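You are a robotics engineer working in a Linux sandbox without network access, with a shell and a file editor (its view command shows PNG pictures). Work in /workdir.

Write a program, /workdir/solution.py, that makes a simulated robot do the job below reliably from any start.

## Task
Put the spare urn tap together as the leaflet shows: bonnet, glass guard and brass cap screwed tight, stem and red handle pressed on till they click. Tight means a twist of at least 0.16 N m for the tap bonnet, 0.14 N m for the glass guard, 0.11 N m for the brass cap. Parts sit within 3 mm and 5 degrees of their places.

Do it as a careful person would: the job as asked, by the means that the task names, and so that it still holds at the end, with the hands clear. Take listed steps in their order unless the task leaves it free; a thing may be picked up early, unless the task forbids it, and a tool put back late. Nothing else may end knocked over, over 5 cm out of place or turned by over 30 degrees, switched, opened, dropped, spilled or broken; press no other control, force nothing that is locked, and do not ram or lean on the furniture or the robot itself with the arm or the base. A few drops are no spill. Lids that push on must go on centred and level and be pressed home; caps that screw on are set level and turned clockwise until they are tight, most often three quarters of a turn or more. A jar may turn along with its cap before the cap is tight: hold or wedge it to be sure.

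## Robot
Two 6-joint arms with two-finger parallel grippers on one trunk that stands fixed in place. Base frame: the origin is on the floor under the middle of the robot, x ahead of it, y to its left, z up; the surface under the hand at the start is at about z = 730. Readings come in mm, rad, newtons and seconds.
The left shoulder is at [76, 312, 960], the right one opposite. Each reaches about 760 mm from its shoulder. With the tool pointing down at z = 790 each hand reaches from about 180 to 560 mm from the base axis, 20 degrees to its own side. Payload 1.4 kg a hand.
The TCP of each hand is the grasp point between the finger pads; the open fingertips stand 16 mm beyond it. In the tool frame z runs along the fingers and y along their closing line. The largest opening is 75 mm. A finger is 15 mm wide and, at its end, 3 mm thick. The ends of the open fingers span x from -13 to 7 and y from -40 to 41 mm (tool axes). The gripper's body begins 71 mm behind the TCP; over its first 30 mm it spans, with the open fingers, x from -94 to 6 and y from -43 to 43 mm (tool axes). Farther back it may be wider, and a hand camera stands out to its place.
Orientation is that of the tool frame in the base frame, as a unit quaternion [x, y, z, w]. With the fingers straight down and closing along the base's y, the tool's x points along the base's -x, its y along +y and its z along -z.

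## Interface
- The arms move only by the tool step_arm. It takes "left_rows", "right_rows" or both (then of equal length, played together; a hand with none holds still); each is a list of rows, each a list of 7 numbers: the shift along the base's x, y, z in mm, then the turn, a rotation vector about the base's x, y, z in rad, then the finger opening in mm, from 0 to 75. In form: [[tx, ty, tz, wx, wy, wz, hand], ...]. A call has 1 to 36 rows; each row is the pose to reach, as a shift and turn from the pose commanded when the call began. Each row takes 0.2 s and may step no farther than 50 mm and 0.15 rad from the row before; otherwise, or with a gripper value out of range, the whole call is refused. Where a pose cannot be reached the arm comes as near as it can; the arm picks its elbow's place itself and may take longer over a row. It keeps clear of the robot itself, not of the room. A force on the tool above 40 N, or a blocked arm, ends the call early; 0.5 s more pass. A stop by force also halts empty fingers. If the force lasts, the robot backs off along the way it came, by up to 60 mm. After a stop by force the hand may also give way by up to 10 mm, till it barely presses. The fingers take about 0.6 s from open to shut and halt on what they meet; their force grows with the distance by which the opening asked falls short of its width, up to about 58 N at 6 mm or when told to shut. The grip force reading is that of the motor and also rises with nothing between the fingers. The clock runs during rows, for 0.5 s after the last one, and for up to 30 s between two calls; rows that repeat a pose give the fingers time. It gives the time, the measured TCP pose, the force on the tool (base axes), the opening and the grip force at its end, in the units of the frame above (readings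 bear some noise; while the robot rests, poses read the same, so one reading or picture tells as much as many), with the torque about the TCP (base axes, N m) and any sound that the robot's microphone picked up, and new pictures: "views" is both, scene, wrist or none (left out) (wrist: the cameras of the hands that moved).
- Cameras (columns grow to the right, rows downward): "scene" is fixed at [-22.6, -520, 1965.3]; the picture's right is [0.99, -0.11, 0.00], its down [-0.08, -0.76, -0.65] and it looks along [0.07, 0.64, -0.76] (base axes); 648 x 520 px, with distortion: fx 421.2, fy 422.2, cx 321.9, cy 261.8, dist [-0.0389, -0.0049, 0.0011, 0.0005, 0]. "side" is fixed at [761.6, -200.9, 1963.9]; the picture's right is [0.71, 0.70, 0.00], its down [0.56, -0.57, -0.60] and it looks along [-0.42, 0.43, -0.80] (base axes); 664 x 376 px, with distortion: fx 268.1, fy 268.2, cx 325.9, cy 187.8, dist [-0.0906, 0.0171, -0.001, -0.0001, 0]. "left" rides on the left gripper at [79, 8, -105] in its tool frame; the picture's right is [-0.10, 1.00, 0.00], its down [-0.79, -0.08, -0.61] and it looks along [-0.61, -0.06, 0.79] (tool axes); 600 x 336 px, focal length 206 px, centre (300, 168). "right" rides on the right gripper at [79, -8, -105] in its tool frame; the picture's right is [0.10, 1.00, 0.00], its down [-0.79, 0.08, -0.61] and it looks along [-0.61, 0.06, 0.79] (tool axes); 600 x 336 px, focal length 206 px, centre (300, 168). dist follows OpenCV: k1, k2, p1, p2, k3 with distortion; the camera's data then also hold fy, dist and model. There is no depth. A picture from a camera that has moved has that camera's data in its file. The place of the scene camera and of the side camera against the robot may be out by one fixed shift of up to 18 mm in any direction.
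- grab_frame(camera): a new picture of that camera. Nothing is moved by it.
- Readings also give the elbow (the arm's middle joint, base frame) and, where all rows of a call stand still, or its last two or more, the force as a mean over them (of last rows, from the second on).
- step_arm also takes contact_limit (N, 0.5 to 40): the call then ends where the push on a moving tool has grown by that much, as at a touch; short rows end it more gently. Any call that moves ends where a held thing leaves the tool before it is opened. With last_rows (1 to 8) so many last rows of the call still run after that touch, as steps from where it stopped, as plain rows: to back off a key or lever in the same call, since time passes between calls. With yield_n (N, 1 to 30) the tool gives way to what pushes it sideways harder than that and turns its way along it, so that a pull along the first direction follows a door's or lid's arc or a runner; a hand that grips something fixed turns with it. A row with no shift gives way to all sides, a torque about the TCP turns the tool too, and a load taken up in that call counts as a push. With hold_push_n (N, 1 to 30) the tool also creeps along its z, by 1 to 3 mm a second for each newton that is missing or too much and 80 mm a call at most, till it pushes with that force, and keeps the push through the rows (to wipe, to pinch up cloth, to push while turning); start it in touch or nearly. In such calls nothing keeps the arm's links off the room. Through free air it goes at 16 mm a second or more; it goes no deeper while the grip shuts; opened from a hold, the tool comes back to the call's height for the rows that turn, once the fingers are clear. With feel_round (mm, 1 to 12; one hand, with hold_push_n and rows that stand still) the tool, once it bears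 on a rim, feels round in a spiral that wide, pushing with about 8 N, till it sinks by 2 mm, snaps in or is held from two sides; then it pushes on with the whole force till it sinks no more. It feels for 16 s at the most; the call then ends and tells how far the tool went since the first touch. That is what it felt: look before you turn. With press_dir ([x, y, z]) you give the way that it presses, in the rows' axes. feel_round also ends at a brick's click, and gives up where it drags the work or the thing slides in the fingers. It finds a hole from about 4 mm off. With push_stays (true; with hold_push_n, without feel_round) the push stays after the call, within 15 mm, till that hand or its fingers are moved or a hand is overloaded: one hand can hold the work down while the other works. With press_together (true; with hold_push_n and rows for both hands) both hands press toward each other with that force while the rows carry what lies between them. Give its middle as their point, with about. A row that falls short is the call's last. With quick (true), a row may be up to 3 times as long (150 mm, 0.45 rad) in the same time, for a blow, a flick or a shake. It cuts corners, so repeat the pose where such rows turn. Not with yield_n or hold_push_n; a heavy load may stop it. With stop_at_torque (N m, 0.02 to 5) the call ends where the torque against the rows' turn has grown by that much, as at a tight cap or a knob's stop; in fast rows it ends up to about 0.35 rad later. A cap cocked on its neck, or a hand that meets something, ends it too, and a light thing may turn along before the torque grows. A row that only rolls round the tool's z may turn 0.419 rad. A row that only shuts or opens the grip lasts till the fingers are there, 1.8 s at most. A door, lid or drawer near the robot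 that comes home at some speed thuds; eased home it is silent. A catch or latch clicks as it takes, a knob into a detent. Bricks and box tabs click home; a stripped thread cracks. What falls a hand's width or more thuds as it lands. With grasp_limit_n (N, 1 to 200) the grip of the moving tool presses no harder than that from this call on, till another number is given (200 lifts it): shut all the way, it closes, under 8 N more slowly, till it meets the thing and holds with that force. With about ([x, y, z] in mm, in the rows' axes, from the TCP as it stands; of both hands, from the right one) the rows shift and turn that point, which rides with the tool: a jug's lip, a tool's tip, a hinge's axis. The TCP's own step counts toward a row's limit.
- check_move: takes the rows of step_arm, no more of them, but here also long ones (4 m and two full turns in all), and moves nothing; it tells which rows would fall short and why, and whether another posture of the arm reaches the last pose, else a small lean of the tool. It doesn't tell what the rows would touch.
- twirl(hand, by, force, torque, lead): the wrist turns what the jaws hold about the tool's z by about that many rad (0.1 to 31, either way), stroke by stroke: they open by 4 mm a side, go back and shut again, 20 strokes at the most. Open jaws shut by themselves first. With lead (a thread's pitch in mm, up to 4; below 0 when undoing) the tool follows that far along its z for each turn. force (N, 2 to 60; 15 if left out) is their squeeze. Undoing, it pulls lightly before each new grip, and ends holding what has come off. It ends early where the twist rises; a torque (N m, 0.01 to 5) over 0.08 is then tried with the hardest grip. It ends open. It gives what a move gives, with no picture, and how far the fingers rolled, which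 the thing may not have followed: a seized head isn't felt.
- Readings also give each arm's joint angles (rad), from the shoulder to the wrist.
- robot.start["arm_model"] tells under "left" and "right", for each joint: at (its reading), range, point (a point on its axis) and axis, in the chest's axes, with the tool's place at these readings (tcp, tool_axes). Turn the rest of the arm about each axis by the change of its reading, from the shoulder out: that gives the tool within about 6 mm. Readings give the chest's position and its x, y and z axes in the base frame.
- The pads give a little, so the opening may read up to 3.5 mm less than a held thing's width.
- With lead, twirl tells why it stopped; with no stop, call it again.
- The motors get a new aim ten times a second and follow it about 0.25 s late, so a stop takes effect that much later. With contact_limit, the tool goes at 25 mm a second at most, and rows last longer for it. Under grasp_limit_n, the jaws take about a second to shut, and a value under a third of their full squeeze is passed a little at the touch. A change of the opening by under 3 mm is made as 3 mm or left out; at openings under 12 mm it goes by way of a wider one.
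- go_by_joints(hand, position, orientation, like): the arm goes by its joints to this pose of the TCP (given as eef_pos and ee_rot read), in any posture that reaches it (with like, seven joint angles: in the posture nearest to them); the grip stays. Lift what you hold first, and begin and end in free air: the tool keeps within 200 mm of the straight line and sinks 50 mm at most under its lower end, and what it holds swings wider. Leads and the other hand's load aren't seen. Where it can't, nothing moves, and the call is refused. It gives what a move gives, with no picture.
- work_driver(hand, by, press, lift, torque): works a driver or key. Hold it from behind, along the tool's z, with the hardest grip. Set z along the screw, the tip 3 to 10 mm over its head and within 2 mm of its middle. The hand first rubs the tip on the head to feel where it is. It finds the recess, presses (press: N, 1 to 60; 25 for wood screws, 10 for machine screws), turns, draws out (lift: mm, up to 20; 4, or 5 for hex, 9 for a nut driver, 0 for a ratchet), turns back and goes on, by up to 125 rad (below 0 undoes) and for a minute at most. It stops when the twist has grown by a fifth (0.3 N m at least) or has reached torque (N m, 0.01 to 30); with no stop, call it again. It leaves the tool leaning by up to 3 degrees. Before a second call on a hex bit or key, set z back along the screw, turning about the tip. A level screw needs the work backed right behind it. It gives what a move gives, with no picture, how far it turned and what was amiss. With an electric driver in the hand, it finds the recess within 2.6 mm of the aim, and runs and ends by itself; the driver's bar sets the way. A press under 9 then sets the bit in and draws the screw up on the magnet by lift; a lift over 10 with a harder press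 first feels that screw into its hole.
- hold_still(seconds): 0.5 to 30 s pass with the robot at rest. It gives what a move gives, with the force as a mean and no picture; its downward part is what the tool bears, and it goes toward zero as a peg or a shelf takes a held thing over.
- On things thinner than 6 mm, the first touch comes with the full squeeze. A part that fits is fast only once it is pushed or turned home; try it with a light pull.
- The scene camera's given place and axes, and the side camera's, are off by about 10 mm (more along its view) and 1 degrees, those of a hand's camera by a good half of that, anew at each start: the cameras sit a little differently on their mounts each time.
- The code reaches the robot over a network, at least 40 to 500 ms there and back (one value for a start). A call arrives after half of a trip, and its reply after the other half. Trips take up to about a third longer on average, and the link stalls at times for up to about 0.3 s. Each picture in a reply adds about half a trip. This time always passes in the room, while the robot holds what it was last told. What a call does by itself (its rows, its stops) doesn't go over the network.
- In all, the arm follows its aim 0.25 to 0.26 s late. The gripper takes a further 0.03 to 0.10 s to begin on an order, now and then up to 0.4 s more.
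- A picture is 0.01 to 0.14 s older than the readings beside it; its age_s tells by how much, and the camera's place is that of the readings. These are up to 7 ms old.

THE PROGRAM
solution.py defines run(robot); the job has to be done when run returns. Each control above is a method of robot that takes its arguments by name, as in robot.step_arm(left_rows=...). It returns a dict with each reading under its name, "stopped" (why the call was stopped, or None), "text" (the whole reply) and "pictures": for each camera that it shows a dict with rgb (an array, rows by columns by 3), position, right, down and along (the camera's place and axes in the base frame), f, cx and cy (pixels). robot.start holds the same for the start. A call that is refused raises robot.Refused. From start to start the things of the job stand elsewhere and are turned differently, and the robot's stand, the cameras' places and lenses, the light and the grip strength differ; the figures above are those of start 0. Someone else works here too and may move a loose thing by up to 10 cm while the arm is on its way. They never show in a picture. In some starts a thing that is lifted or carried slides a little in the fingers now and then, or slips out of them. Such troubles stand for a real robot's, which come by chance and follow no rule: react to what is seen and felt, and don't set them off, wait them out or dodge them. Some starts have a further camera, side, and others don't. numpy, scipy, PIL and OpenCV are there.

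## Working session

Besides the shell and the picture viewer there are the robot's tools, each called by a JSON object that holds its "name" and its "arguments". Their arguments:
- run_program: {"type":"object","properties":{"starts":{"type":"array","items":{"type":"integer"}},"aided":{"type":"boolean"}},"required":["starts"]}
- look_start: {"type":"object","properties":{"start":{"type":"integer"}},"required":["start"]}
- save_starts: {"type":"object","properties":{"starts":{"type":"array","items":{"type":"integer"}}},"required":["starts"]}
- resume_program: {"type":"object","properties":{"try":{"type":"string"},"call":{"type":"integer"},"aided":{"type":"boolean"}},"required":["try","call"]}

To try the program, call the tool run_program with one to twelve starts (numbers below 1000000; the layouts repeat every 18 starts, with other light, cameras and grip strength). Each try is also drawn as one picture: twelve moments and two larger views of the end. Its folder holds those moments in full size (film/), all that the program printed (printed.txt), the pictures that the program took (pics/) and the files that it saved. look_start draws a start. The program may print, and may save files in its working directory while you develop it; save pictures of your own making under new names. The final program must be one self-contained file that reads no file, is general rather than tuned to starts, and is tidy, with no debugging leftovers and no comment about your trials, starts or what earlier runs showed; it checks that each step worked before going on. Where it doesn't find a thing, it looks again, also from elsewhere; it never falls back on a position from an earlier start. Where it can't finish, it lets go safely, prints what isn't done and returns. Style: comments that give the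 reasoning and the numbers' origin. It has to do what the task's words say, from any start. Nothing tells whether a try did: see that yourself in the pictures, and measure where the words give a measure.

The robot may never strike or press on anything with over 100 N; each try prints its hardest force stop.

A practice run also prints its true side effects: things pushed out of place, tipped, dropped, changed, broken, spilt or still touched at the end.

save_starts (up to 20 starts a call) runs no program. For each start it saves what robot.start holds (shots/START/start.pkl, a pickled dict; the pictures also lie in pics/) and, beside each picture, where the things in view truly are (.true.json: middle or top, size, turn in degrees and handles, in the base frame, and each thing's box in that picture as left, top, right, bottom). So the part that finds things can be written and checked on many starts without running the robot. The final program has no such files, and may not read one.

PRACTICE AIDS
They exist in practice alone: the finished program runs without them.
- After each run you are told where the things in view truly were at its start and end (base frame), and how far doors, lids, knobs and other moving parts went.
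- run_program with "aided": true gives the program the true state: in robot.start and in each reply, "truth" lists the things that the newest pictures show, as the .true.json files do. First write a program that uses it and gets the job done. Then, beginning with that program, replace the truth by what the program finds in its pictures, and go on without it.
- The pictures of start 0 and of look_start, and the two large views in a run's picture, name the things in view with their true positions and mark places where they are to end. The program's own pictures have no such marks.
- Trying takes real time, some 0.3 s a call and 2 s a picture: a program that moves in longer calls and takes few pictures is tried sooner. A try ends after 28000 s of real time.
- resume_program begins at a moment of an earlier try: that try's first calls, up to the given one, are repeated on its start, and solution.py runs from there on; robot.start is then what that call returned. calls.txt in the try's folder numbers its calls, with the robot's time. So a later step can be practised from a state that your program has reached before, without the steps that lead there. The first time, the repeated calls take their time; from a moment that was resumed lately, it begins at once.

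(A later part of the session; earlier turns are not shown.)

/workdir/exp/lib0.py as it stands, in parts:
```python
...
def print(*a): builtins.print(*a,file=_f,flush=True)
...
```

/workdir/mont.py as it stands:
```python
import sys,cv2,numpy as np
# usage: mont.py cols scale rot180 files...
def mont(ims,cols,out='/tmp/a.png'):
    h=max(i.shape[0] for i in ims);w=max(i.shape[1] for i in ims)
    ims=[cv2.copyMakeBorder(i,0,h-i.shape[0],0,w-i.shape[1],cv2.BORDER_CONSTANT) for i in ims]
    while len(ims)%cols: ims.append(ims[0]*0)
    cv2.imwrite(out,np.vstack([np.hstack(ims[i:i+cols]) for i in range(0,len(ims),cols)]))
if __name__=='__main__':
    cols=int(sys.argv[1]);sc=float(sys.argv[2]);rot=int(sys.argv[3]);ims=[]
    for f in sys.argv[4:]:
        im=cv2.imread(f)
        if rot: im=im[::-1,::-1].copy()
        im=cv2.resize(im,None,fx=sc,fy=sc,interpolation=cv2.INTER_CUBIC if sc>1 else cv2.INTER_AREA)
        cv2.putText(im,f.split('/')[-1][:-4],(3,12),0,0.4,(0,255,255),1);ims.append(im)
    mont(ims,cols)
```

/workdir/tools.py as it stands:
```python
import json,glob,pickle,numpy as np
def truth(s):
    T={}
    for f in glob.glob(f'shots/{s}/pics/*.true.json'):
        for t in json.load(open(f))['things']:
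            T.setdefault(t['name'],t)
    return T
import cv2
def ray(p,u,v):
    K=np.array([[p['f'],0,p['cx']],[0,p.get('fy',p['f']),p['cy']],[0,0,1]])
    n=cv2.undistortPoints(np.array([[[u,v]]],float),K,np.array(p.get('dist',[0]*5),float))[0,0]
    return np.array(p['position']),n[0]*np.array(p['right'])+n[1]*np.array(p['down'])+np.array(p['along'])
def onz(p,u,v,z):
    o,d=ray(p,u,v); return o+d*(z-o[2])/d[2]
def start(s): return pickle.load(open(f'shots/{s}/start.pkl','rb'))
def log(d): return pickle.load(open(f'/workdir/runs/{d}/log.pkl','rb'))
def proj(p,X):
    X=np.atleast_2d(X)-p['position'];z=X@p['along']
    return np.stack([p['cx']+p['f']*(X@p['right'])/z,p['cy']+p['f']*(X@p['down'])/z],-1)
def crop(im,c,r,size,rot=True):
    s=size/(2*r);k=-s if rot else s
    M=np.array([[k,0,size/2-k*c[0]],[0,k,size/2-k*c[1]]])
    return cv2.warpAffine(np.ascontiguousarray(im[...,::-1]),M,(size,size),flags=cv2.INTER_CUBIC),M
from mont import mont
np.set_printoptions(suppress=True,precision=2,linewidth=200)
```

View /tmp/a.png

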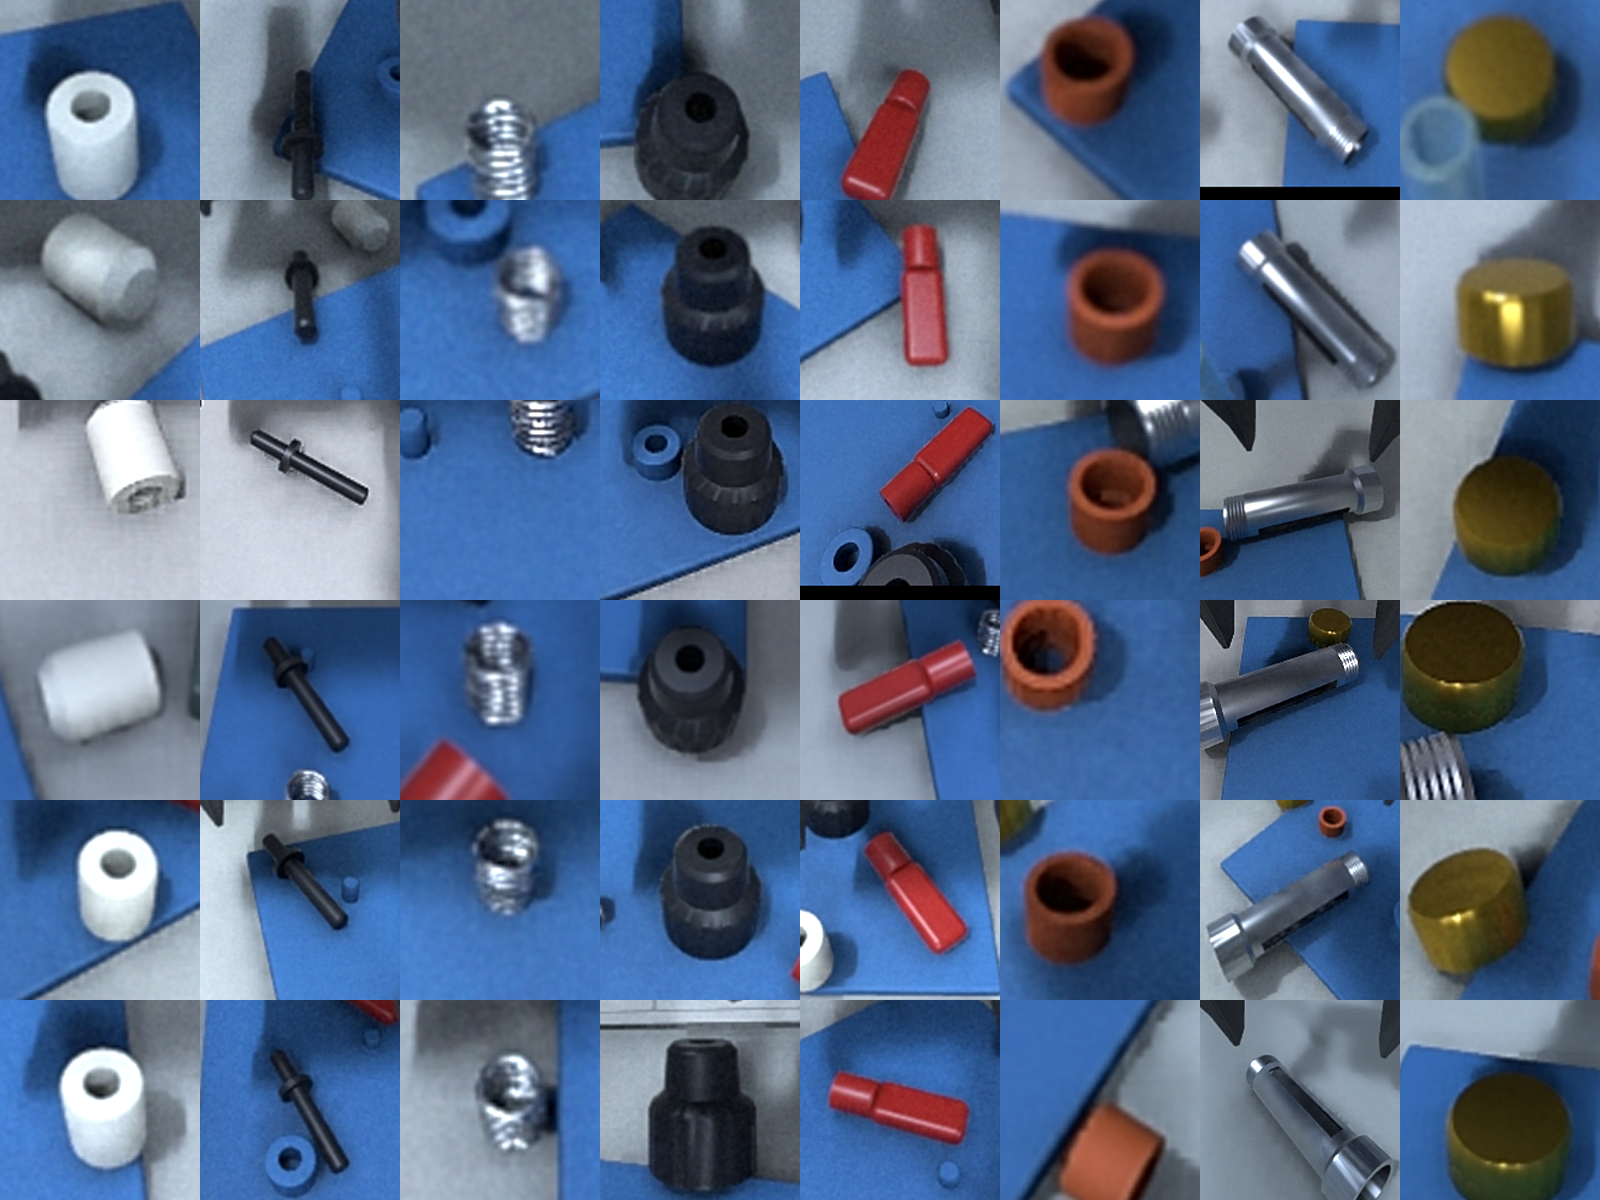

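```bash
cd /workdir; python3 -c "
from tools import *
ims=[]
for s,h in ((4,'left'),(7,'right'),(13,'left')):
    L=log(f'003_start{s}')
    for i,e in [(i,e) for i,e in enumerate(L) if e['tag']=='stand' and e['h']==h][:4]:
        t=[t for t in e['r']['truth'] if t['name']=='tap service stand'][0]
        p=e['r']['pictures'][e['h']]
        r=85*206/((np.array(t['centre'])-p['position'])@p['along'])
        ims.append(np.clip(255*(crop(p['rgb'],proj(p,t['centre'])[0],r,400)[0]/200.)**0.7,0,255).astype('uint8'))
mont(ims,4)
"
```

```text
(no output)
```

View /tmp/a.png

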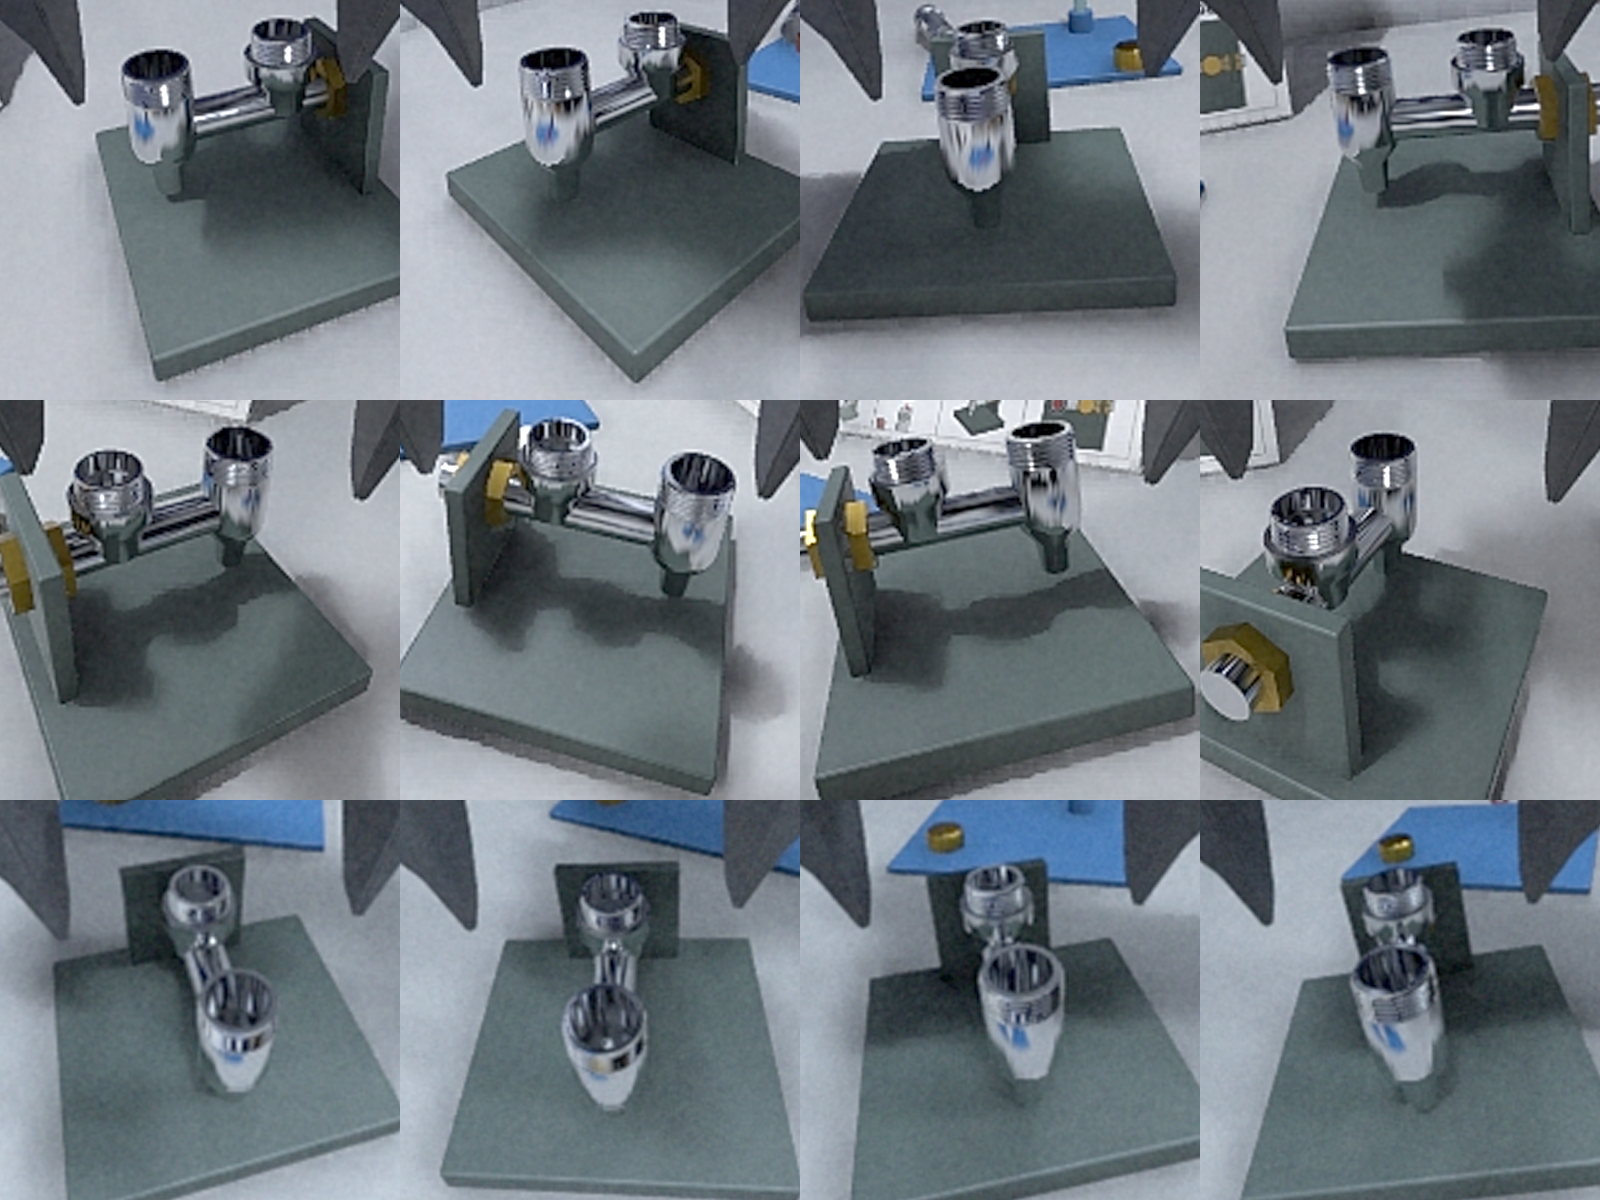

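```bash
cd /workdir; python3 -c "
from tools import *
ims=[]
for s,h,k in ((4,'left',0),(4,'left',3),(7,'right',0),(7,'right',2)):
    L=log(f'003_start{s}')
    e=[e for e in L if e['tag']=='fing' and e['h']==h][k]
    im=e['r']['pictures'][h]['rgb'][...,::-1]
    im=cv2.resize(np.clip(255*(im[100:336,110:510]/160.)**0.6,0,255).astype('uint8'),None,fx=2,fy=2,interpolation=cv2.INTER_CUBIC)
    ims.append(im);print(e['r'][h+'_opening'])
mont(ims,2)
"
```

```text
74.6
0.0
75.0
20.1
```

View /tmp/a.png

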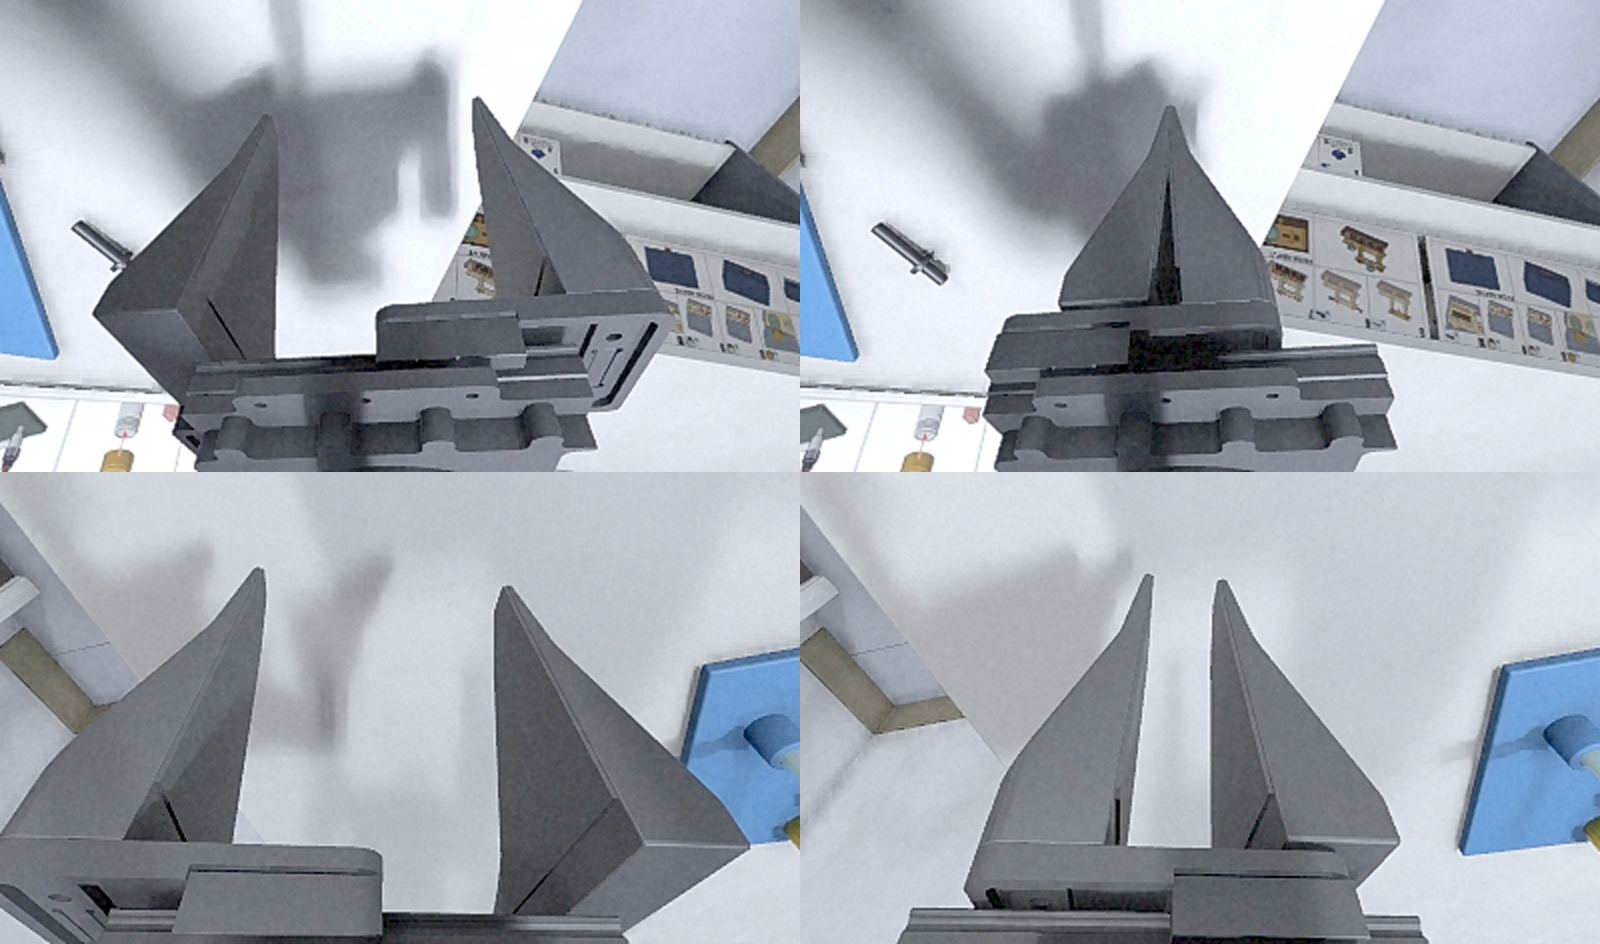

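```bash
mkdir -p /workdir/src; cd /workdir; cat > src/a_geom.py <<'E'
import cv2
import numpy as np
from scipy.spatial import ConvexHull
from scipy.spatial.transform import Rotation

# ----------------------------------------------------------------------------------------------
# Geometry. Lengths are in mm. A pose is a 4x4 matrix; a twist is a shift and a rotation vector
# in base axes, about the origin of the pose that it moves.
# ----------------------------------------------------------------------------------------------
DEG = np.pi / 180
X, Y, Z = np.eye(3)
norm = np.linalg.norm


def unit(v):
    return v / max(norm(v), 1e-12)


def turn(vector):
    return cv2.Rodrigues(np.asarray(vector, float))[0]


def turn_of(matrix):
    return Rotation.from_matrix(matrix[:3, :3]).as_rotvec()


def angle(a, b):
    return np.arctan2(norm(np.cross(a, b)), np.dot(a, b))


def wrap(a, period=2 * np.pi):
    return (a + period / 2) % period - period / 2


def heading(v):
    return np.arctan2(v[1], v[0])


def swing(a, b):
    """The shortest rotation that takes direction a to direction b."""
    axis = np.cross(a, b)
    if norm(axis) < 1e-9:
        axis = np.cross(a, X if abs(a[0]) < 0.9 else Y)
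    return turn(unit(axis) * angle(a, b))


def pose(place=(0, 0, 0), axes=np.eye(3)):
    T = np.eye(4)
    T[:3, :3], T[:3, 3] = axes, place
    return T


def inv(T):
    return pose(-T[:3, :3].T @ T[:3, 3], T[:3, :3].T)


def carry(T, points):
    return np.asarray(points, float) @ T[:3, :3].T + T[:3, 3]


def moved(T, twist):
    return pose(T[:3, 3] + twist[:3], turn(twist[3:]) @ T[:3, :3])


def shifted(T, shift):
    return pose(T[:3, 3] + shift, T[:3, :3])


def turned_about(T, point, rotation):
    return pose(point + rotation @ (T[:3, 3] - point), rotation @ T[:3, :3])


def twist_to(A, B):
    """The twist that takes pose A to pose B."""
    return np.r_[B[:3, 3] - A[:3, 3], turn_of(B[:3, :3] @ A[:3, :3].T)]


def lever(offset):
    """Restates a twist about a point that lies at offset from its present one."""
    M = np.eye(6)
    M[:3, 3:] = np.cross(np.eye(3), offset).T
    return M


def spread(shift, rotation, axes=np.eye(3)):
    """Six twists, as columns: one standard deviation (mm, degrees) along and about the axes."""
    return np.kron(np.eye(2), axes) * np.r_[np.ones(3) * shift, np.ones(3) * rotation * DEG]


def box(xs, ys, zs):
    return np.array([(x, y, z) for x in xs for y in ys for z in zs], float)


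def lathe(profile, at=(0, 0), sides=28):
    """Corners of a convex turned solid, from (height, radius) pairs."""
    a = np.arange(sides) * 2 * np.pi / sides
    grow = 2 / (1 + np.cos(np.pi / sides))  # the polygon straddles the circle
    return np.vstack([np.c_[at[0] + r * grow * np.cos(a), at[1] + r * grow * np.sin(a), 0 * a + z]
                      for z, r in profile])


class Shape:
    """A thing's form as a union of convex solids, each given as (material, corners).

    mouths are the rims of holes, as (x, y, z, radius, +1 or -1 for facing up or down)."""

    def __init__(self, solids, mouths=()):
        self.solids = solids
        self.materials = sorted({material for material, _ in solids})
        self.corners = np.vstack([corners for _, corners in solids])
        self.radius = norm(self.corners, axis=1).max()
        planes, ends, faces, kinds, owners = [], [], [], [], []
        for number, (material, corners) in enumerate(solids):
            hull = ConvexHull(corners)
            planes.append(np.unique(hull.equations.round(5), axis=0))
            for k in range(3):
                first, second = hull.equations[:, :3], hull.equations[hull.neighbors[:, k], :3]
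                real = (hull.neighbors[:, k] > np.arange(len(first))) & (
                    (first * second).sum(1) < 1 - 1e-7)
                ends.append(corners[np.delete(hull.simplices, k, axis=1)[real]])
                faces.append(np.stack([first[real], second[real]], 1))
                kinds += [self.materials.index(material)] * real.sum()
                owners += [number] * real.sum()
        self.planes = np.vstack(planes).astype(np.float32)
        self.first_plane = np.cumsum([0] + [len(p) for p in planes[:-1]])
        faces = np.vstack(faces)
        sharp = (faces[:, 0] * faces[:, 1]).sum(1) < np.cos(55 * DEG)
        for x, y, z, radius, facing in mouths:
            ring = lathe([(z, radius)], (x, y))
            ends.append(np.stack([ring, np.roll(ring, 1, 0)], 1))
            faces = np.vstack([faces, np.tile(facing * Z, (len(ring), 2, 1))])
            sharp = np.r_[sharp, np.ones(len(ring), bool)]
            kinds += kinds[-1:] * len(ring)
            owners += [owners[-1] + 1] * len(ring)
        self.ends, self.faces, self.sharp = np.vstack(ends), faces, sharp
        self.kinds, self.owners = np.array(kinds), np.array(owners)

    def first_hit(self, eye, points):
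        """How far along the way from the eye to each point the shape is met (1: at the point)."""
        gap = -(self.planes[:, :3] @ eye.astype(np.float32) + self.planes[:, 3])
        rate = self.planes[:, :3] @ (points - eye).astype(np.float32).T
        reach = gap[:, None] / np.where(rate == 0, np.float32(1e-9), rate)
        enter = np.maximum.reduceat(np.where(rate < 0, reach, 0), self.first_plane)
        leave = np.minimum.reduceat(np.where(rate < 0, np.inf, reach), self.first_plane)
        return np.where(enter < leave, enter, np.inf).min(0)

    def distance(self, points):
        """A lower bound of each point's distance from the shape; negative inside it."""
        height = self.planes[:, :3] @ points.astype(np.float32).T + self.planes[:, 3:]
        return np.maximum.reduceat(height, self.first_plane).min(0)
E
cat > src/c_vision.py <<'E'
# ----------------------------------------------------------------------------------------------
# Pictures, and the fitting of known shapes to the edges in them
# ----------------------------------------------------------------------------------------------
def ramp(value, low, high):
    return np.clip((value - low) / (high - low), 0, 1)


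def sample(image, uv):
    uv = uv.astype(np.float32)
    return cv2.remap(image, uv[..., 0], uv[..., 1], cv2.INTER_LINEAR,
                     borderMode=cv2.BORDER_REPLICATE)


class View:
    """One picture of a hand's camera, with the pose that it was taken from."""

    def __init__(self, picture, T):
        self.T, self.f = T, picture["f"]
        self.centre = np.array([picture["cx"], picture["cy"]]) - 0.5
        rgb = np.asarray(picture["rgb"], np.float32)
        self.size = np.array(rgb.shape[1::-1])
        self.image = cv2.GaussianBlur(rgb, (0, 0), 0.6) / self.grey_of(rgb)
        self.screens = []  # (shape, pose) of what may hide things in this picture
        self.maps = {}

    @staticmethod
    def grey_of(rgb):
        """The colour of the grey table, which shows this camera's cast and brightness."""
        pixels = cv2.blur(rgb, (5, 5))[2::4, 2::4].reshape(-1, 3) + 1
        pixels = pixels[pixels.max(1) < 1.45 * pixels.min(1)]
        light = pixels.sum(1)
        bright = pixels[light >= np.percentile(light, 60)]
        return np.median(bright, 0).astype(np.float32)

    def project(self, points):
        local = (points - self.T[:3, 3]) @ self.T[:3, :3]
        return self.centre + self.f * local[..., :2] / np.maximum(local[..., 2:], 1)

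    def ray(self, uv):
        flat = (np.asarray(uv, float) - self.centre) / self.f
        return np.concatenate([flat, np.ones_like(flat[..., :1])], -1) @ self.T[:3, :3].T

    def on_level(self, uv, z):
        ray = self.ray(uv)
        return self.T[:3, 3] + ray * (z - self.T[2, 3]) / np.minimum(ray[..., 2:], -1e-3)

    def within(self, uv, margin):
        return ((uv >= margin) & (uv <= self.size - 1 - margin)).all(-1)

    def likeness(self, material):
        """For each pixel, from 0 to 1, how well its colour suits the material."""
        if material not in self.maps:
            r, g, b = cv2.split(cv2.GaussianBlur(self.image, (0, 0), 0.5) + 0.06)
            light = (r + g + b) / 3 - 0.06
            self.maps[material] = COLOURS[material](
                light, np.log(r / b), np.log(g * g / (r * b)) / 2).astype(np.float32)
        return self.maps[material]


# Each material by brightness (the lit table is 1), warmth log(r/b) and greenness.
COLOURS = {
    "blue": lambda v, warm, green: ramp(-warm, 0.3, 0.6),
    "green": lambda v, warm, green: ramp(-v, -0.8, -0.45) * ramp(-abs(warm), -0.4, -0.2)
    * (0.3 + 0.7 * ramp(green, 0.01, 0.05)),
    "finger": lambda v, warm, green: ramp(-v, -0.7, -0.25) * ramp(-abs(warm), -0.5, -0.25),
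    "brass": lambda v, warm, green: ramp(warm, 0.25, 0.6) * ramp(green, -0.02, 0.1),
    "chrome": lambda v, warm, green: 0.5 + 0 * v,
}


class Edges:
    """Points along those edges of a shape at pose T that a view can see."""

    def __init__(self, shape, T, view, most=260, creases=True):
        eye = carry(inv(T), view.T[:3, 3])
        facing = np.einsum("ejk,ek->ej", shape.faces, eye - shape.ends[:, 0]) > 0
        rim = facing[:, 0] != facing[:, 1]
        ahead = (carry(inv(view.T) @ T, shape.ends)[..., 2] > 15).all(1)
        chosen = np.flatnonzero(ahead & (rim | (facing[:, 0] & shape.sharp & creases)))
        ends = view.project(carry(T, shape.ends[chosen]))
        run = ends[:, 1] - ends[:, 0]
        length = norm(run, axis=1) + 1e-9
        total = np.cumsum(length)
        self.step = max(1.5, length.sum() / most)
        marks = np.arange(self.step / 2, length.sum() - 1e-6, self.step)
        k = np.searchsorted(total, marks)
        edge = chosen[k]
        back = ((total[k] - marks) / length[k])[:, None]
        points = shape.ends[edge, 1] * (1 - back) + shape.ends[edge, 0] * back
        out = np.cross(shape.ends[edge, 1] - shape.ends[edge, 0], points - eye)
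        out *= (np.sign((out * shape.faces[edge].sum(1)).sum(1) + 1e-9)
                / (norm(out, axis=1) + 1e-9))[:, None]
        hit = shape.first_hit(eye, points + 0.3 * out)
        depth = norm(points - eye, axis=1)
        outer = np.isinf(hit)
        # Where two solids merely abut, their end faces give no edge in the picture.
        buried = shape.distance(points + 0.2 * shape.faces[edge, 0] - 0.1 * shape.faces[edge, 1]
                                ) < 0
        buried |= shape.distance(points + 0.2 * shape.faces[edge, 1] - 0.1 * shape.faces[edge, 0]
                                 ) < 0
        keep = ((1 - hit) * depth < 1.5) & ~buried & (outer | creases)
        self.outline = (keep & outer).sum() * self.step
        world, out = carry(T, points), out @ T[:3, :3].T
        uv = view.project(world)
        keep &= view.within(uv, 3)
        for screen, place in view.screens:
            if screen is not shape and keep.any():
                back = inv(place)
                for side in (-2.5, 2.5):  # pixels: an edge needs a little room on both sides
                    beside = world[keep] + out[keep] * (side * depth[keep, None] / view.f)
                    keep[keep] = screen.first_hit(carry(back, view.T[:3, 3]),
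                                                  carry(back, beside)) > 1
        self.points, self.uv, self.outer = world[keep], uv[keep], outer[keep]
        self.kinds, self.owners = shape.kinds[edge[keep]], shape.owners[edge[keep]]
        normal = out[keep] @ view.T[:3, :2]
        self.normals = normal / (norm(normal, axis=1, keepdims=True) + 1e-9)
        self.shape, self.view = shape, view

    def measure(self, reach):
        """Offset (px, outward) and strength (0 to 1) of the best picture edge near each point."""
        view, half = self.view, int(2 * reach) + 5
        offsets = np.arange(-half, half + 1) / 2
        line = self.uv[:, None] + offsets[:, None] * self.normals[:, None]
        along = self.normals[:, None, ::-1] * [1, -1]
        colour = sum(sample(view.image, line + s * along) for s in (-1, 0, 1)) / 3
        slope = np.zeros(line.shape[:2])
        slope[:, 1:-1] = norm(colour[:, 2:] - colour[:, :-2], axis=2)
        like = np.zeros(line.shape[:2])
        plain = np.zeros(len(line), bool)
        for kind in np.unique(self.kinds):
            material, these = self.shape.materials[kind], self.kinds == kind
            like[these] = sample(view.likeness(material), line[these])
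            plain[these] = material != "chrome"
        inside, outside, mid = like[:, :-8], like[:, 8:], slope[:, 4:-4]
        before, after = slope[:, 3:-5], slope[:, 5:-3]
        suits = np.where((self.outer & plain)[:, None], 0.1 + 0.9 * ramp(inside - outside, 0, 0.4),
                         0.6 * np.maximum(inside, outside))
        strength = suits * mid ** 2 / (mid ** 2 + 0.07 ** 2) * ((mid >= before) & (mid > after))
        merit = strength * mid ** 0.3 * np.exp(-0.5 * (offsets[4:-4] / (0.7 * reach)) ** 2)
        at = np.arange(len(line)), merit.argmax(1)
        bend = np.minimum(before[at] - 2 * mid[at] + after[at], -1e-9)
        return (offsets[4:-4][at[1]] + np.clip((before[at] - after[at]) / bend / 4, -0.3, 0.3),
                strength[at])

    def slopes(self, origin):
        """How each point's offset changes with a twist of the shape about origin."""
        view = self.view
        local = (self.points - view.T[:3, 3]) @ view.T[:3, :3]
        rate = np.c_[self.normals, -(self.normals * local[:, :2]).sum(1) / local[:, 2]]
        rate = (rate * view.f / local[:, 2:]) @ view.T[:3, :3].T
        return np.c_[rate, np.cross(self.points - origin, rate)]


class Fit:
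    """The pose of a shape that best explains the edges in some views.

    prior and doubt (columns of twists) say where it is expected. reaches are the distances in
    pixels over which edges are sought, round by round. The results are T; support, the share
    of the visible outline that lies on picture edges; seen, the visible share of the outline;
    and information, the inverse covariance that the pictures alone give."""

    def __init__(self, shape, views, prior, doubt, start=None, reaches=(5, 3, 2, 1.5, 1.5),
                 most=260):
        self.T = prior if start is None else start
        self.support, self.seen, self.information = 0.0, 0.0, np.zeros((6, 6))
        stiffness = np.linalg.inv(doubt @ doubt.T + np.diag([1e-4] * 3 + [1e-8] * 3))
        for reach in reaches:
            H, g, found, visible, whole = np.zeros((6, 6)), np.zeros(6), 0.0, 1e-9, 1e-9
            for view in views:
                edges = Edges(shape, self.T, view, most, creases=reach <= 3)
                whole += edges.outline
                if len(edges.uv) < 6:
                    continue
                offset, strength = edges.measure(reach)
                J = edges.slopes(self.T[:3, 3])
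                # Edge errors are about 0.4 px and hang together over some 6 px of outline.
                weight = strength * min(1, edges.step / 6) / 0.4 ** 2
                weight /= (1 + (offset / (0.6 * reach)) ** 2) ** 2
                H += J.T @ (J * weight[:, None])
                g += J.T @ (weight * offset)
                found += (strength * np.exp(-0.5 * offset ** 2))[edges.outer].sum() * edges.step
                visible += edges.outer.sum() * edges.step
            trust = min(1, (2 / reach) ** 2)
            step = np.linalg.solve(trust * H + stiffness,
                                   trust * g + stiffness @ twist_to(self.T, prior))
            self.T = moved(self.T, step)
            self.support, self.seen = found / visible, visible / whole
            self.information, self.pull = H, g - H @ step
E
cat > dev.py <<'E'
# loads the src modules into one namespace for offline work
import glob,sys,os
sys.path.insert(0,'/workdir')
from tools import *
for _f in sorted(glob.glob('/workdir/src/[a-y]_*.py')): exec(compile(open(_f).read(),_f,'exec'))
def draw(view,items,c=None,r=None,size=400,gam=0.7):
    im=np.clip(255*(np.maximum(view.image,0)/1.35)**gam,0,255).astype('uint8')
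    if c is None:
        s=size/600;M=np.array([[-s,0,599*s],[0,-s,335*s]]);o=cv2.warpAffine(im[...,::-1].copy(),M,(size,int(336*s)),flags=cv2.INTER_CUBIC)
    else:
        d=(c-view.T[:3,3])@view.T[:3,2];o,M=crop(im,view.project(c),r*view.f/d,size)
    for shape,T in items:
        e=Edges(shape,T,view,500)
        for uv,ou in zip(e.uv,e.outer):
            x,y=np.round(M@[uv[0],uv[1],1]).astype(int)
            if 0<=x<o.shape[1] and 0<=y<o.shape[0]: o[y:y+1+(size>=380),x:x+1+(size>=380)]=(0,255,0) if ou else (255,0,255)
    return o
E
cat > /tmp/f.py <<'E'
exec(open('/workdir/dev.py').read())
# triangulate finger landmarks from the opening, per start
def mount(r,h):
    c=r['pictures'][h];Tt=pose(r[h+'_eef_pos'],Rotation.from_quat(r[h+'_ee_rot']).as_matrix())
    return inv(Tt)@pose(c['position'],Rotation.from_matrix(np.array([c['right'],c['down'],c['along']]).T).as_matrix())
def tri(M,obs):
    A=[];b=[]
    for (u,v),sg,op in obs:
        d=M[:3,:3]@[(u/2+110-300)/205.7,(v/2+100-168)/205.7,1];d=unit(d);P=np.eye(3)-np.outer(d,d)
        A.append(P@np.diag([1,sg,1]));b.append(P@(M[:3,3]-[0,sg*op/2,0]))
    return np.linalg.lstsq(np.vstack(A),np.concatenate(b),rcond=None)[0]
M=mount(start(4),'left')
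print('tip',tri(M,[((268,114),-1,74.6),((476,97),1,74.6),((371,106),1,0)]))
print('outer corner',tri(M,[((93,314),-1,74.6),((259,304),-1,0)]))
print('outer shoulder',tri(M,[((108,283),-1,74.6),((267,270),-1,0)]),tri(M,[((626,237),1,74.6),((468,252),1,0)]))
print('inner corner',tri(M,[((177,310),-1,74.6),((350,301),-1,0)]))
M=mount(start(7),'right')
print('tip',tri(M,[((262,568-472),-1,75),((506,586-472),1,75),((351,575-472),-1,20),((421,580-472),1,20)]))
print('outer corner',tri(M,[((750,846-472),1,75),((599,840-472),1,20)]))
print('outer shoulder',tri(M,[((724,803-472),1,75),((587,795-472),1,20)]))
print('inner corner',tri(M,[((645,846-472),1,75),((486,842-472),1,20)]))
print('pad corner',tri(M,[((616,798-472),1,75),((471,793-472),1,20)]))
print('waist',tri(M,[((548,640-472),1,75),((447,634-472),1,20)]))
for u,v in ((499,592),(495,610),(495,680),(498,760),(501,850),(499,910),(513,592),(560,690),(612,795)):
    d=M[:3,:3]@[(u/2+110-300)/205.7,((v-472)/2+100-168)/205.7,1];print(M[:3,3]+d*(37.5-M[1,3])/d[1])
for u,v in ((266,575),(265,600),(255,690),(245,770),(235,840)):
    d=M[:3,:3]@[(u/2+110-300)/205.7,((v-472)/2+100-168)/205.7,1];print(M[:3,3]+d*(-37.5-M[1,3])/d[1])
ims=[]
for s,h in ((6,'right'),(13,'right'),(14,'right'),(15,'left')):
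    d=start(s);p=d['pictures']['scene'];c=np.array(d[h+'_eef_pos'])+[0,0,80]
    im=crop(p['rgb'],proj(p,c)[0],140*p['f']/((c-p['position'])@p['along']),400,False)[0]
    ims.append(np.clip(255*(im/160.)**0.5,0,255).astype('uint8'))
mont(ims,4)
E
python3 /tmp/f.py
```

```text
tip [ 4.39 -2.57  8.16]
outer corner [ -1.17  25.2  -57.17]
outer shoulder [  0.7   24.44 -50.45] [ -5.73  21.67 -42.73]
inner corner [ -0.11   5.31 -58.04]
tip [12.78 -0.63 -4.25]
outer corner [  8.66  27.63 -73.73]
outer shoulder [  7.3   29.63 -65.16]
inner corner [  9.29   7.46 -74.95]
pad corner [  8.81   6.59 -66.43]
waist [  9.22   7.77 -23.18]
[ 8.15 37.5  -0.27]
[ 2.19 37.5  -1.83]
[-11.83  37.5  -18.85]
[-24.5   37.5  -38.12]
[-37.34  37.5  -57.13]
[-48.14  37.5  -67.7 ]
[14.87 37.5  -9.62]
[ 16.14  37.5  -46.97]
[ 17.33  37.5  -70.42]
[ -0.08 -37.5   10.73]
[ -7.59 -37.5    6.74]
[-28.31 -37.5  -14.95]
[-44.25 -37.5  -33.9 ]
[-55.57 -37.5  -50.  ]
```

View /tmp/a.png

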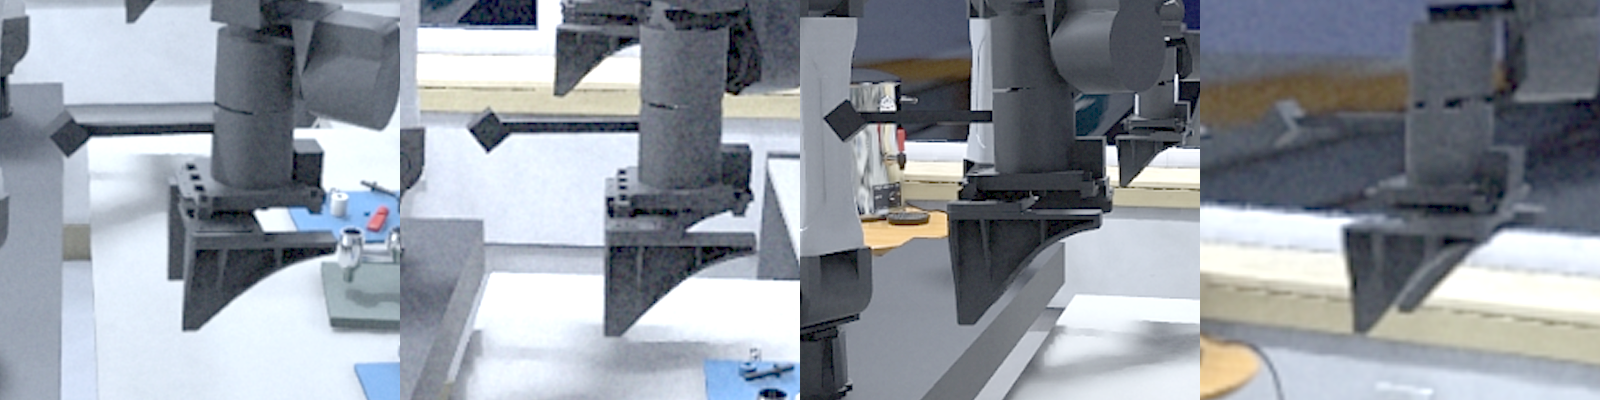

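```bash
cd /workdir
cat >> dev.py <<'E'
def tool_of(r,h): return pose(r[h+'_eef_pos'],Rotation.from_quat(r[h+'_ee_rot']).as_matrix())
def cam_of(c): return pose(c['position'],Rotation.from_matrix(np.array([c['right'],c['down'],c['along']]).T).as_matrix())
def mount_of(r,h): return inv(tool_of(r,h))@cam_of(r['pictures'][h])
def learn(build,th,sig,groups,reaches=(5,3,3,2,2,1.5,1.5,1.5),quiet=False):
    """build(th,arg)->solids ; groups: dicts views=[(view,arg)],prior,doubt,T"""
    keys=[k for k in th if sig.get(k,sig.get('*',0))>0];th0=dict(th);S=np.array([sig.get(k,sig.get('*',0)) for k in keys]);n=len(keys)
    for reach in reaches:
        cache={};A=np.diag(1/S**2);b=np.array([th0[k]-th[k] for k in keys])/S**2;back=[]
        for G in groups:
            K=np.linalg.inv(G['doubt']@G['doubt'].T+1e-9*np.eye(6));H=np.zeros((6+n,6+n));g=np.zeros(6+n);sup=[]
            for view,arg in G['views']:
                if arg not in cache:
                    so=build(th,arg);sh=Shape(so)
                    D=np.stack([(np.vstack([c for _,c in build({**th,k:th[k]+0.01},arg)])-sh.corners)/0.01 for k in keys],-1)
                    idx=norm(sh.ends[:,:,None]-sh.corners,axis=3).argmin(2);cache[arg]=sh,D,idx
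                sh,D,idx=cache[arg];e=Edges(sh,G['T'],view,400,creases=reach<=3 and G.get('creases',True))
                if len(e.uv)<6: continue
                off,st=e.measure(reach);J=e.slopes(G['T'][:3,3]);P=carry(inv(G['T']),e.points)
                d=sh.ends[:,1]-sh.ends[:,0];t=np.clip(((P[:,None]-sh.ends[:,0])*d).sum(2)/(d*d).sum(1),0,1)
                k=norm(sh.ends[:,0]+t[...,None]*d-P[:,None],axis=2).argmin(1);t=t[np.arange(len(k)),k][:,None,None]
                Js=np.einsum('ni,nik->nk',J[:,:3]@G['T'][:3,:3],D[idx[k,0]]*(1-t)+D[idx[k,1]]*t)
                q=(e.uv-view.centre)/view.f
                for nm,col in (('bias',e.outer*1.),('df',(q*e.normals).sum(1)),('k1',view.f*(q*q).sum(1)*(q*e.normals).sum(1))):
                    if nm in keys: Js[:,keys.index(nm)]=col;off=off-col*th[nm]
                J=np.c_[J,Js];w=st*min(1,e.step/6)/0.16/(1+(off/(0.6*reach))**2)**2
                H+=J.T@(J*w[:,None]);g+=J.T@(w*off);sup+=list((st*np.exp(-.5*off**2))[e.outer])
            G['sup']=np.mean(sup) if sup else 0;G['H']=H[:6,:6].copy()
            H[:6,:6]+=K;g[:6]+=K@twist_to(G['T'],G['prior']);Hi=np.linalg.inv(H[:6,:6])
            A+=H[6:,6:]-H[6:,:6]@Hi@H[:6,6:];b+=g[6:]-H[6:,:6]@Hi@g[:6];back.append((Hi,H[:6,6:],g[:6]))
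        d=np.linalg.solve(A,b)
        for k,v in zip(keys,d): th[k]+=v
        for G,(Hi,B,g) in zip(groups,back): G['T']=moved(G['T'],Hi@(g-B@d))
    sd=np.sqrt(np.diag(np.linalg.inv(A)))
    if not quiet: print(' '.join(f'{k}={th[k]:.2f}({s:.2f})' for k,s in zip(keys,sd)),'sup',np.percentile([G['sup'] for G in groups],[0,10,50,90]))
    return th
E
cat > /tmp/f.py <<'E'
exec(open('/workdir/dev.py').read())
DZ=[0,5,19,35,50,59,67]
def build(t,op):
    out=[]
    for s in (1,-1):
        sec=[np.array([[6,s*(op/2+t[f'i{k}']),7-dz],[6,s*(op/2+t[f't{k}']),7-dz],[t[f'b{k}'],s*(op/2+t[f'j{k}']),7-dz],[t[f'b{k}'],s*(op/2+t[f'j{k}']+1.2),7-dz]]) for k,dz in enumerate(DZ)]
        out+=[('finger',np.vstack(p)) for p in zip(sec,sec[1:])]
    return out
th={}
for k,(i,t,b) in enumerate(zip([0,0,0,2,4,5.5,6],[2,3.2,6.5,14,22,26,26],[-1,-7,-21,-38,-58,-78,-92])): th.update({f'i{k}':i,f't{k}':t,f'b{k}':b,f'j{k}':i})
th['bias']=0
groups=[]
def mk(r,h,M):
    v=View(r['pictures'][h],M);op=round(r[h+'_opening'],1)
    v.screens=[(Shape([('finger',box((-94,7),(op/2-34,op/2+28),(-70,-59))),('finger',box((-94,6),(-43,43),(-100,-69)))]),np.eye(4))];return v,op
for s in range(18):
    for h in ('left','right'):
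        r=start(s);M=mount_of(r,h);vs=[mk(r,h,M)]
        if s in (0,2,4,7,9,13): vs+=[mk(e['r'],h,M) for e in log(f'003_start{s}') if e['tag']=='fing' and e['h']==h][:3]
        dbt=spread([5,5,10],0.7,M[:3,:3]);sh=Shape(build(th,vs[0][1]))
        best=max((Fit(sh,[vs[0][0]],np.eye(4),dbt,start=pose(M[:3,2]*d),reaches=(20,14,10,7,5,3)) for d in (-10,0,10)),key=lambda f:f.support)
        for v,_ in vs: v.screens=[(v.screens[0][0],best.T)]
        groups.append(dict(views=vs,prior=np.eye(4),doubt=dbt,T=best.T,s=s,h=h,M=M,creases=False))
learn(build,th,{'*':3,'bias':0.2,'j0':0.2,'i0':0.2},groups,reaches=(7,5,5,3,3,3,2,2,2,1.5,1.5))
tw=np.array([twist_to(np.eye(4),G['T'])*[1,1,1,57.3,57.3,57.3] for G in groups]);print(tw.mean(0),tw.std(0))
tc=np.array([twist_to(np.eye(4),inv(G['M'])@inv(G['T'])@G['M'])*[1,1,1,57.3,57.3,57.3] for G in groups]);print(tc.mean(0),tc.std(0),abs(tc).max(0))
print([round(G['sup'],2) for G in groups])
mont([draw(v,[(Shape(build(th,op)),G['T'])],np.array([0,0,-30.]),60,500) for G in (groups[8],groups[15]) for v,op in G['views'][1:]],3)
E
time python3 /tmp/f.py | sed 's/np.float64//g'
```

```text
i0=0.02(0.07) t0=2.21(0.08) b0=-4.14(0.32) j0=0.20(0.07) i1=0.29(0.38) t1=3.38(0.05) b1=-11.65(0.26) j1=0.62(0.08) i2=0.88(0.21) t2=5.49(0.05) b2=-23.23(0.22) j2=0.91(0.08) i3=1.38(0.12) t3=11.08(0.05) b3=-37.87(0.21) j3=2.01(0.07) i4=4.00(3.00) t4=17.72(0.05) b4=-50.83(0.57) j4=2.77(0.14) i5=5.50(3.00) t5=21.62(0.06) b5=-76.24(2.83) j5=7.21(0.87) i6=6.00(3.00) t6=24.22(0.06) b6=-92.72(2.99) j6=17.09(0.77) bias=0.76(0.09) sup [0.65 0.71 0.82 0.85]
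[ 0.47 -0.3   6.07  0.05  0.29  0.08] [5.59 3.16 6.52 0.32 0.25 0.3 ]
[-0.05  3.34 -4.58 -0.29  0.09 -0.04] [2.8  3.82 7.76 0.26 0.32 0.28] [ 6.4   9.44 20.39  0.94  0.74  0.68]
[(0.8), (0.82), (0.82), (0.83), (0.65), (0.76), (0.71), (0.81), (0.7), (0.82), (0.73), (0.76), (0.83), (0.8), (0.82), (0.85), (0.83), (0.82), (0.74), (0.82), (0.71), (0.82), (0.85), (0.77), (0.82), (0.82), (0.75), (0.83), (0.86), (0.74), (0.76), (0.81), (0.85), (0.82), (0.85), (0.69)]
real	0m8.395s
user	0m7.354s
sys	0m0.716s
```

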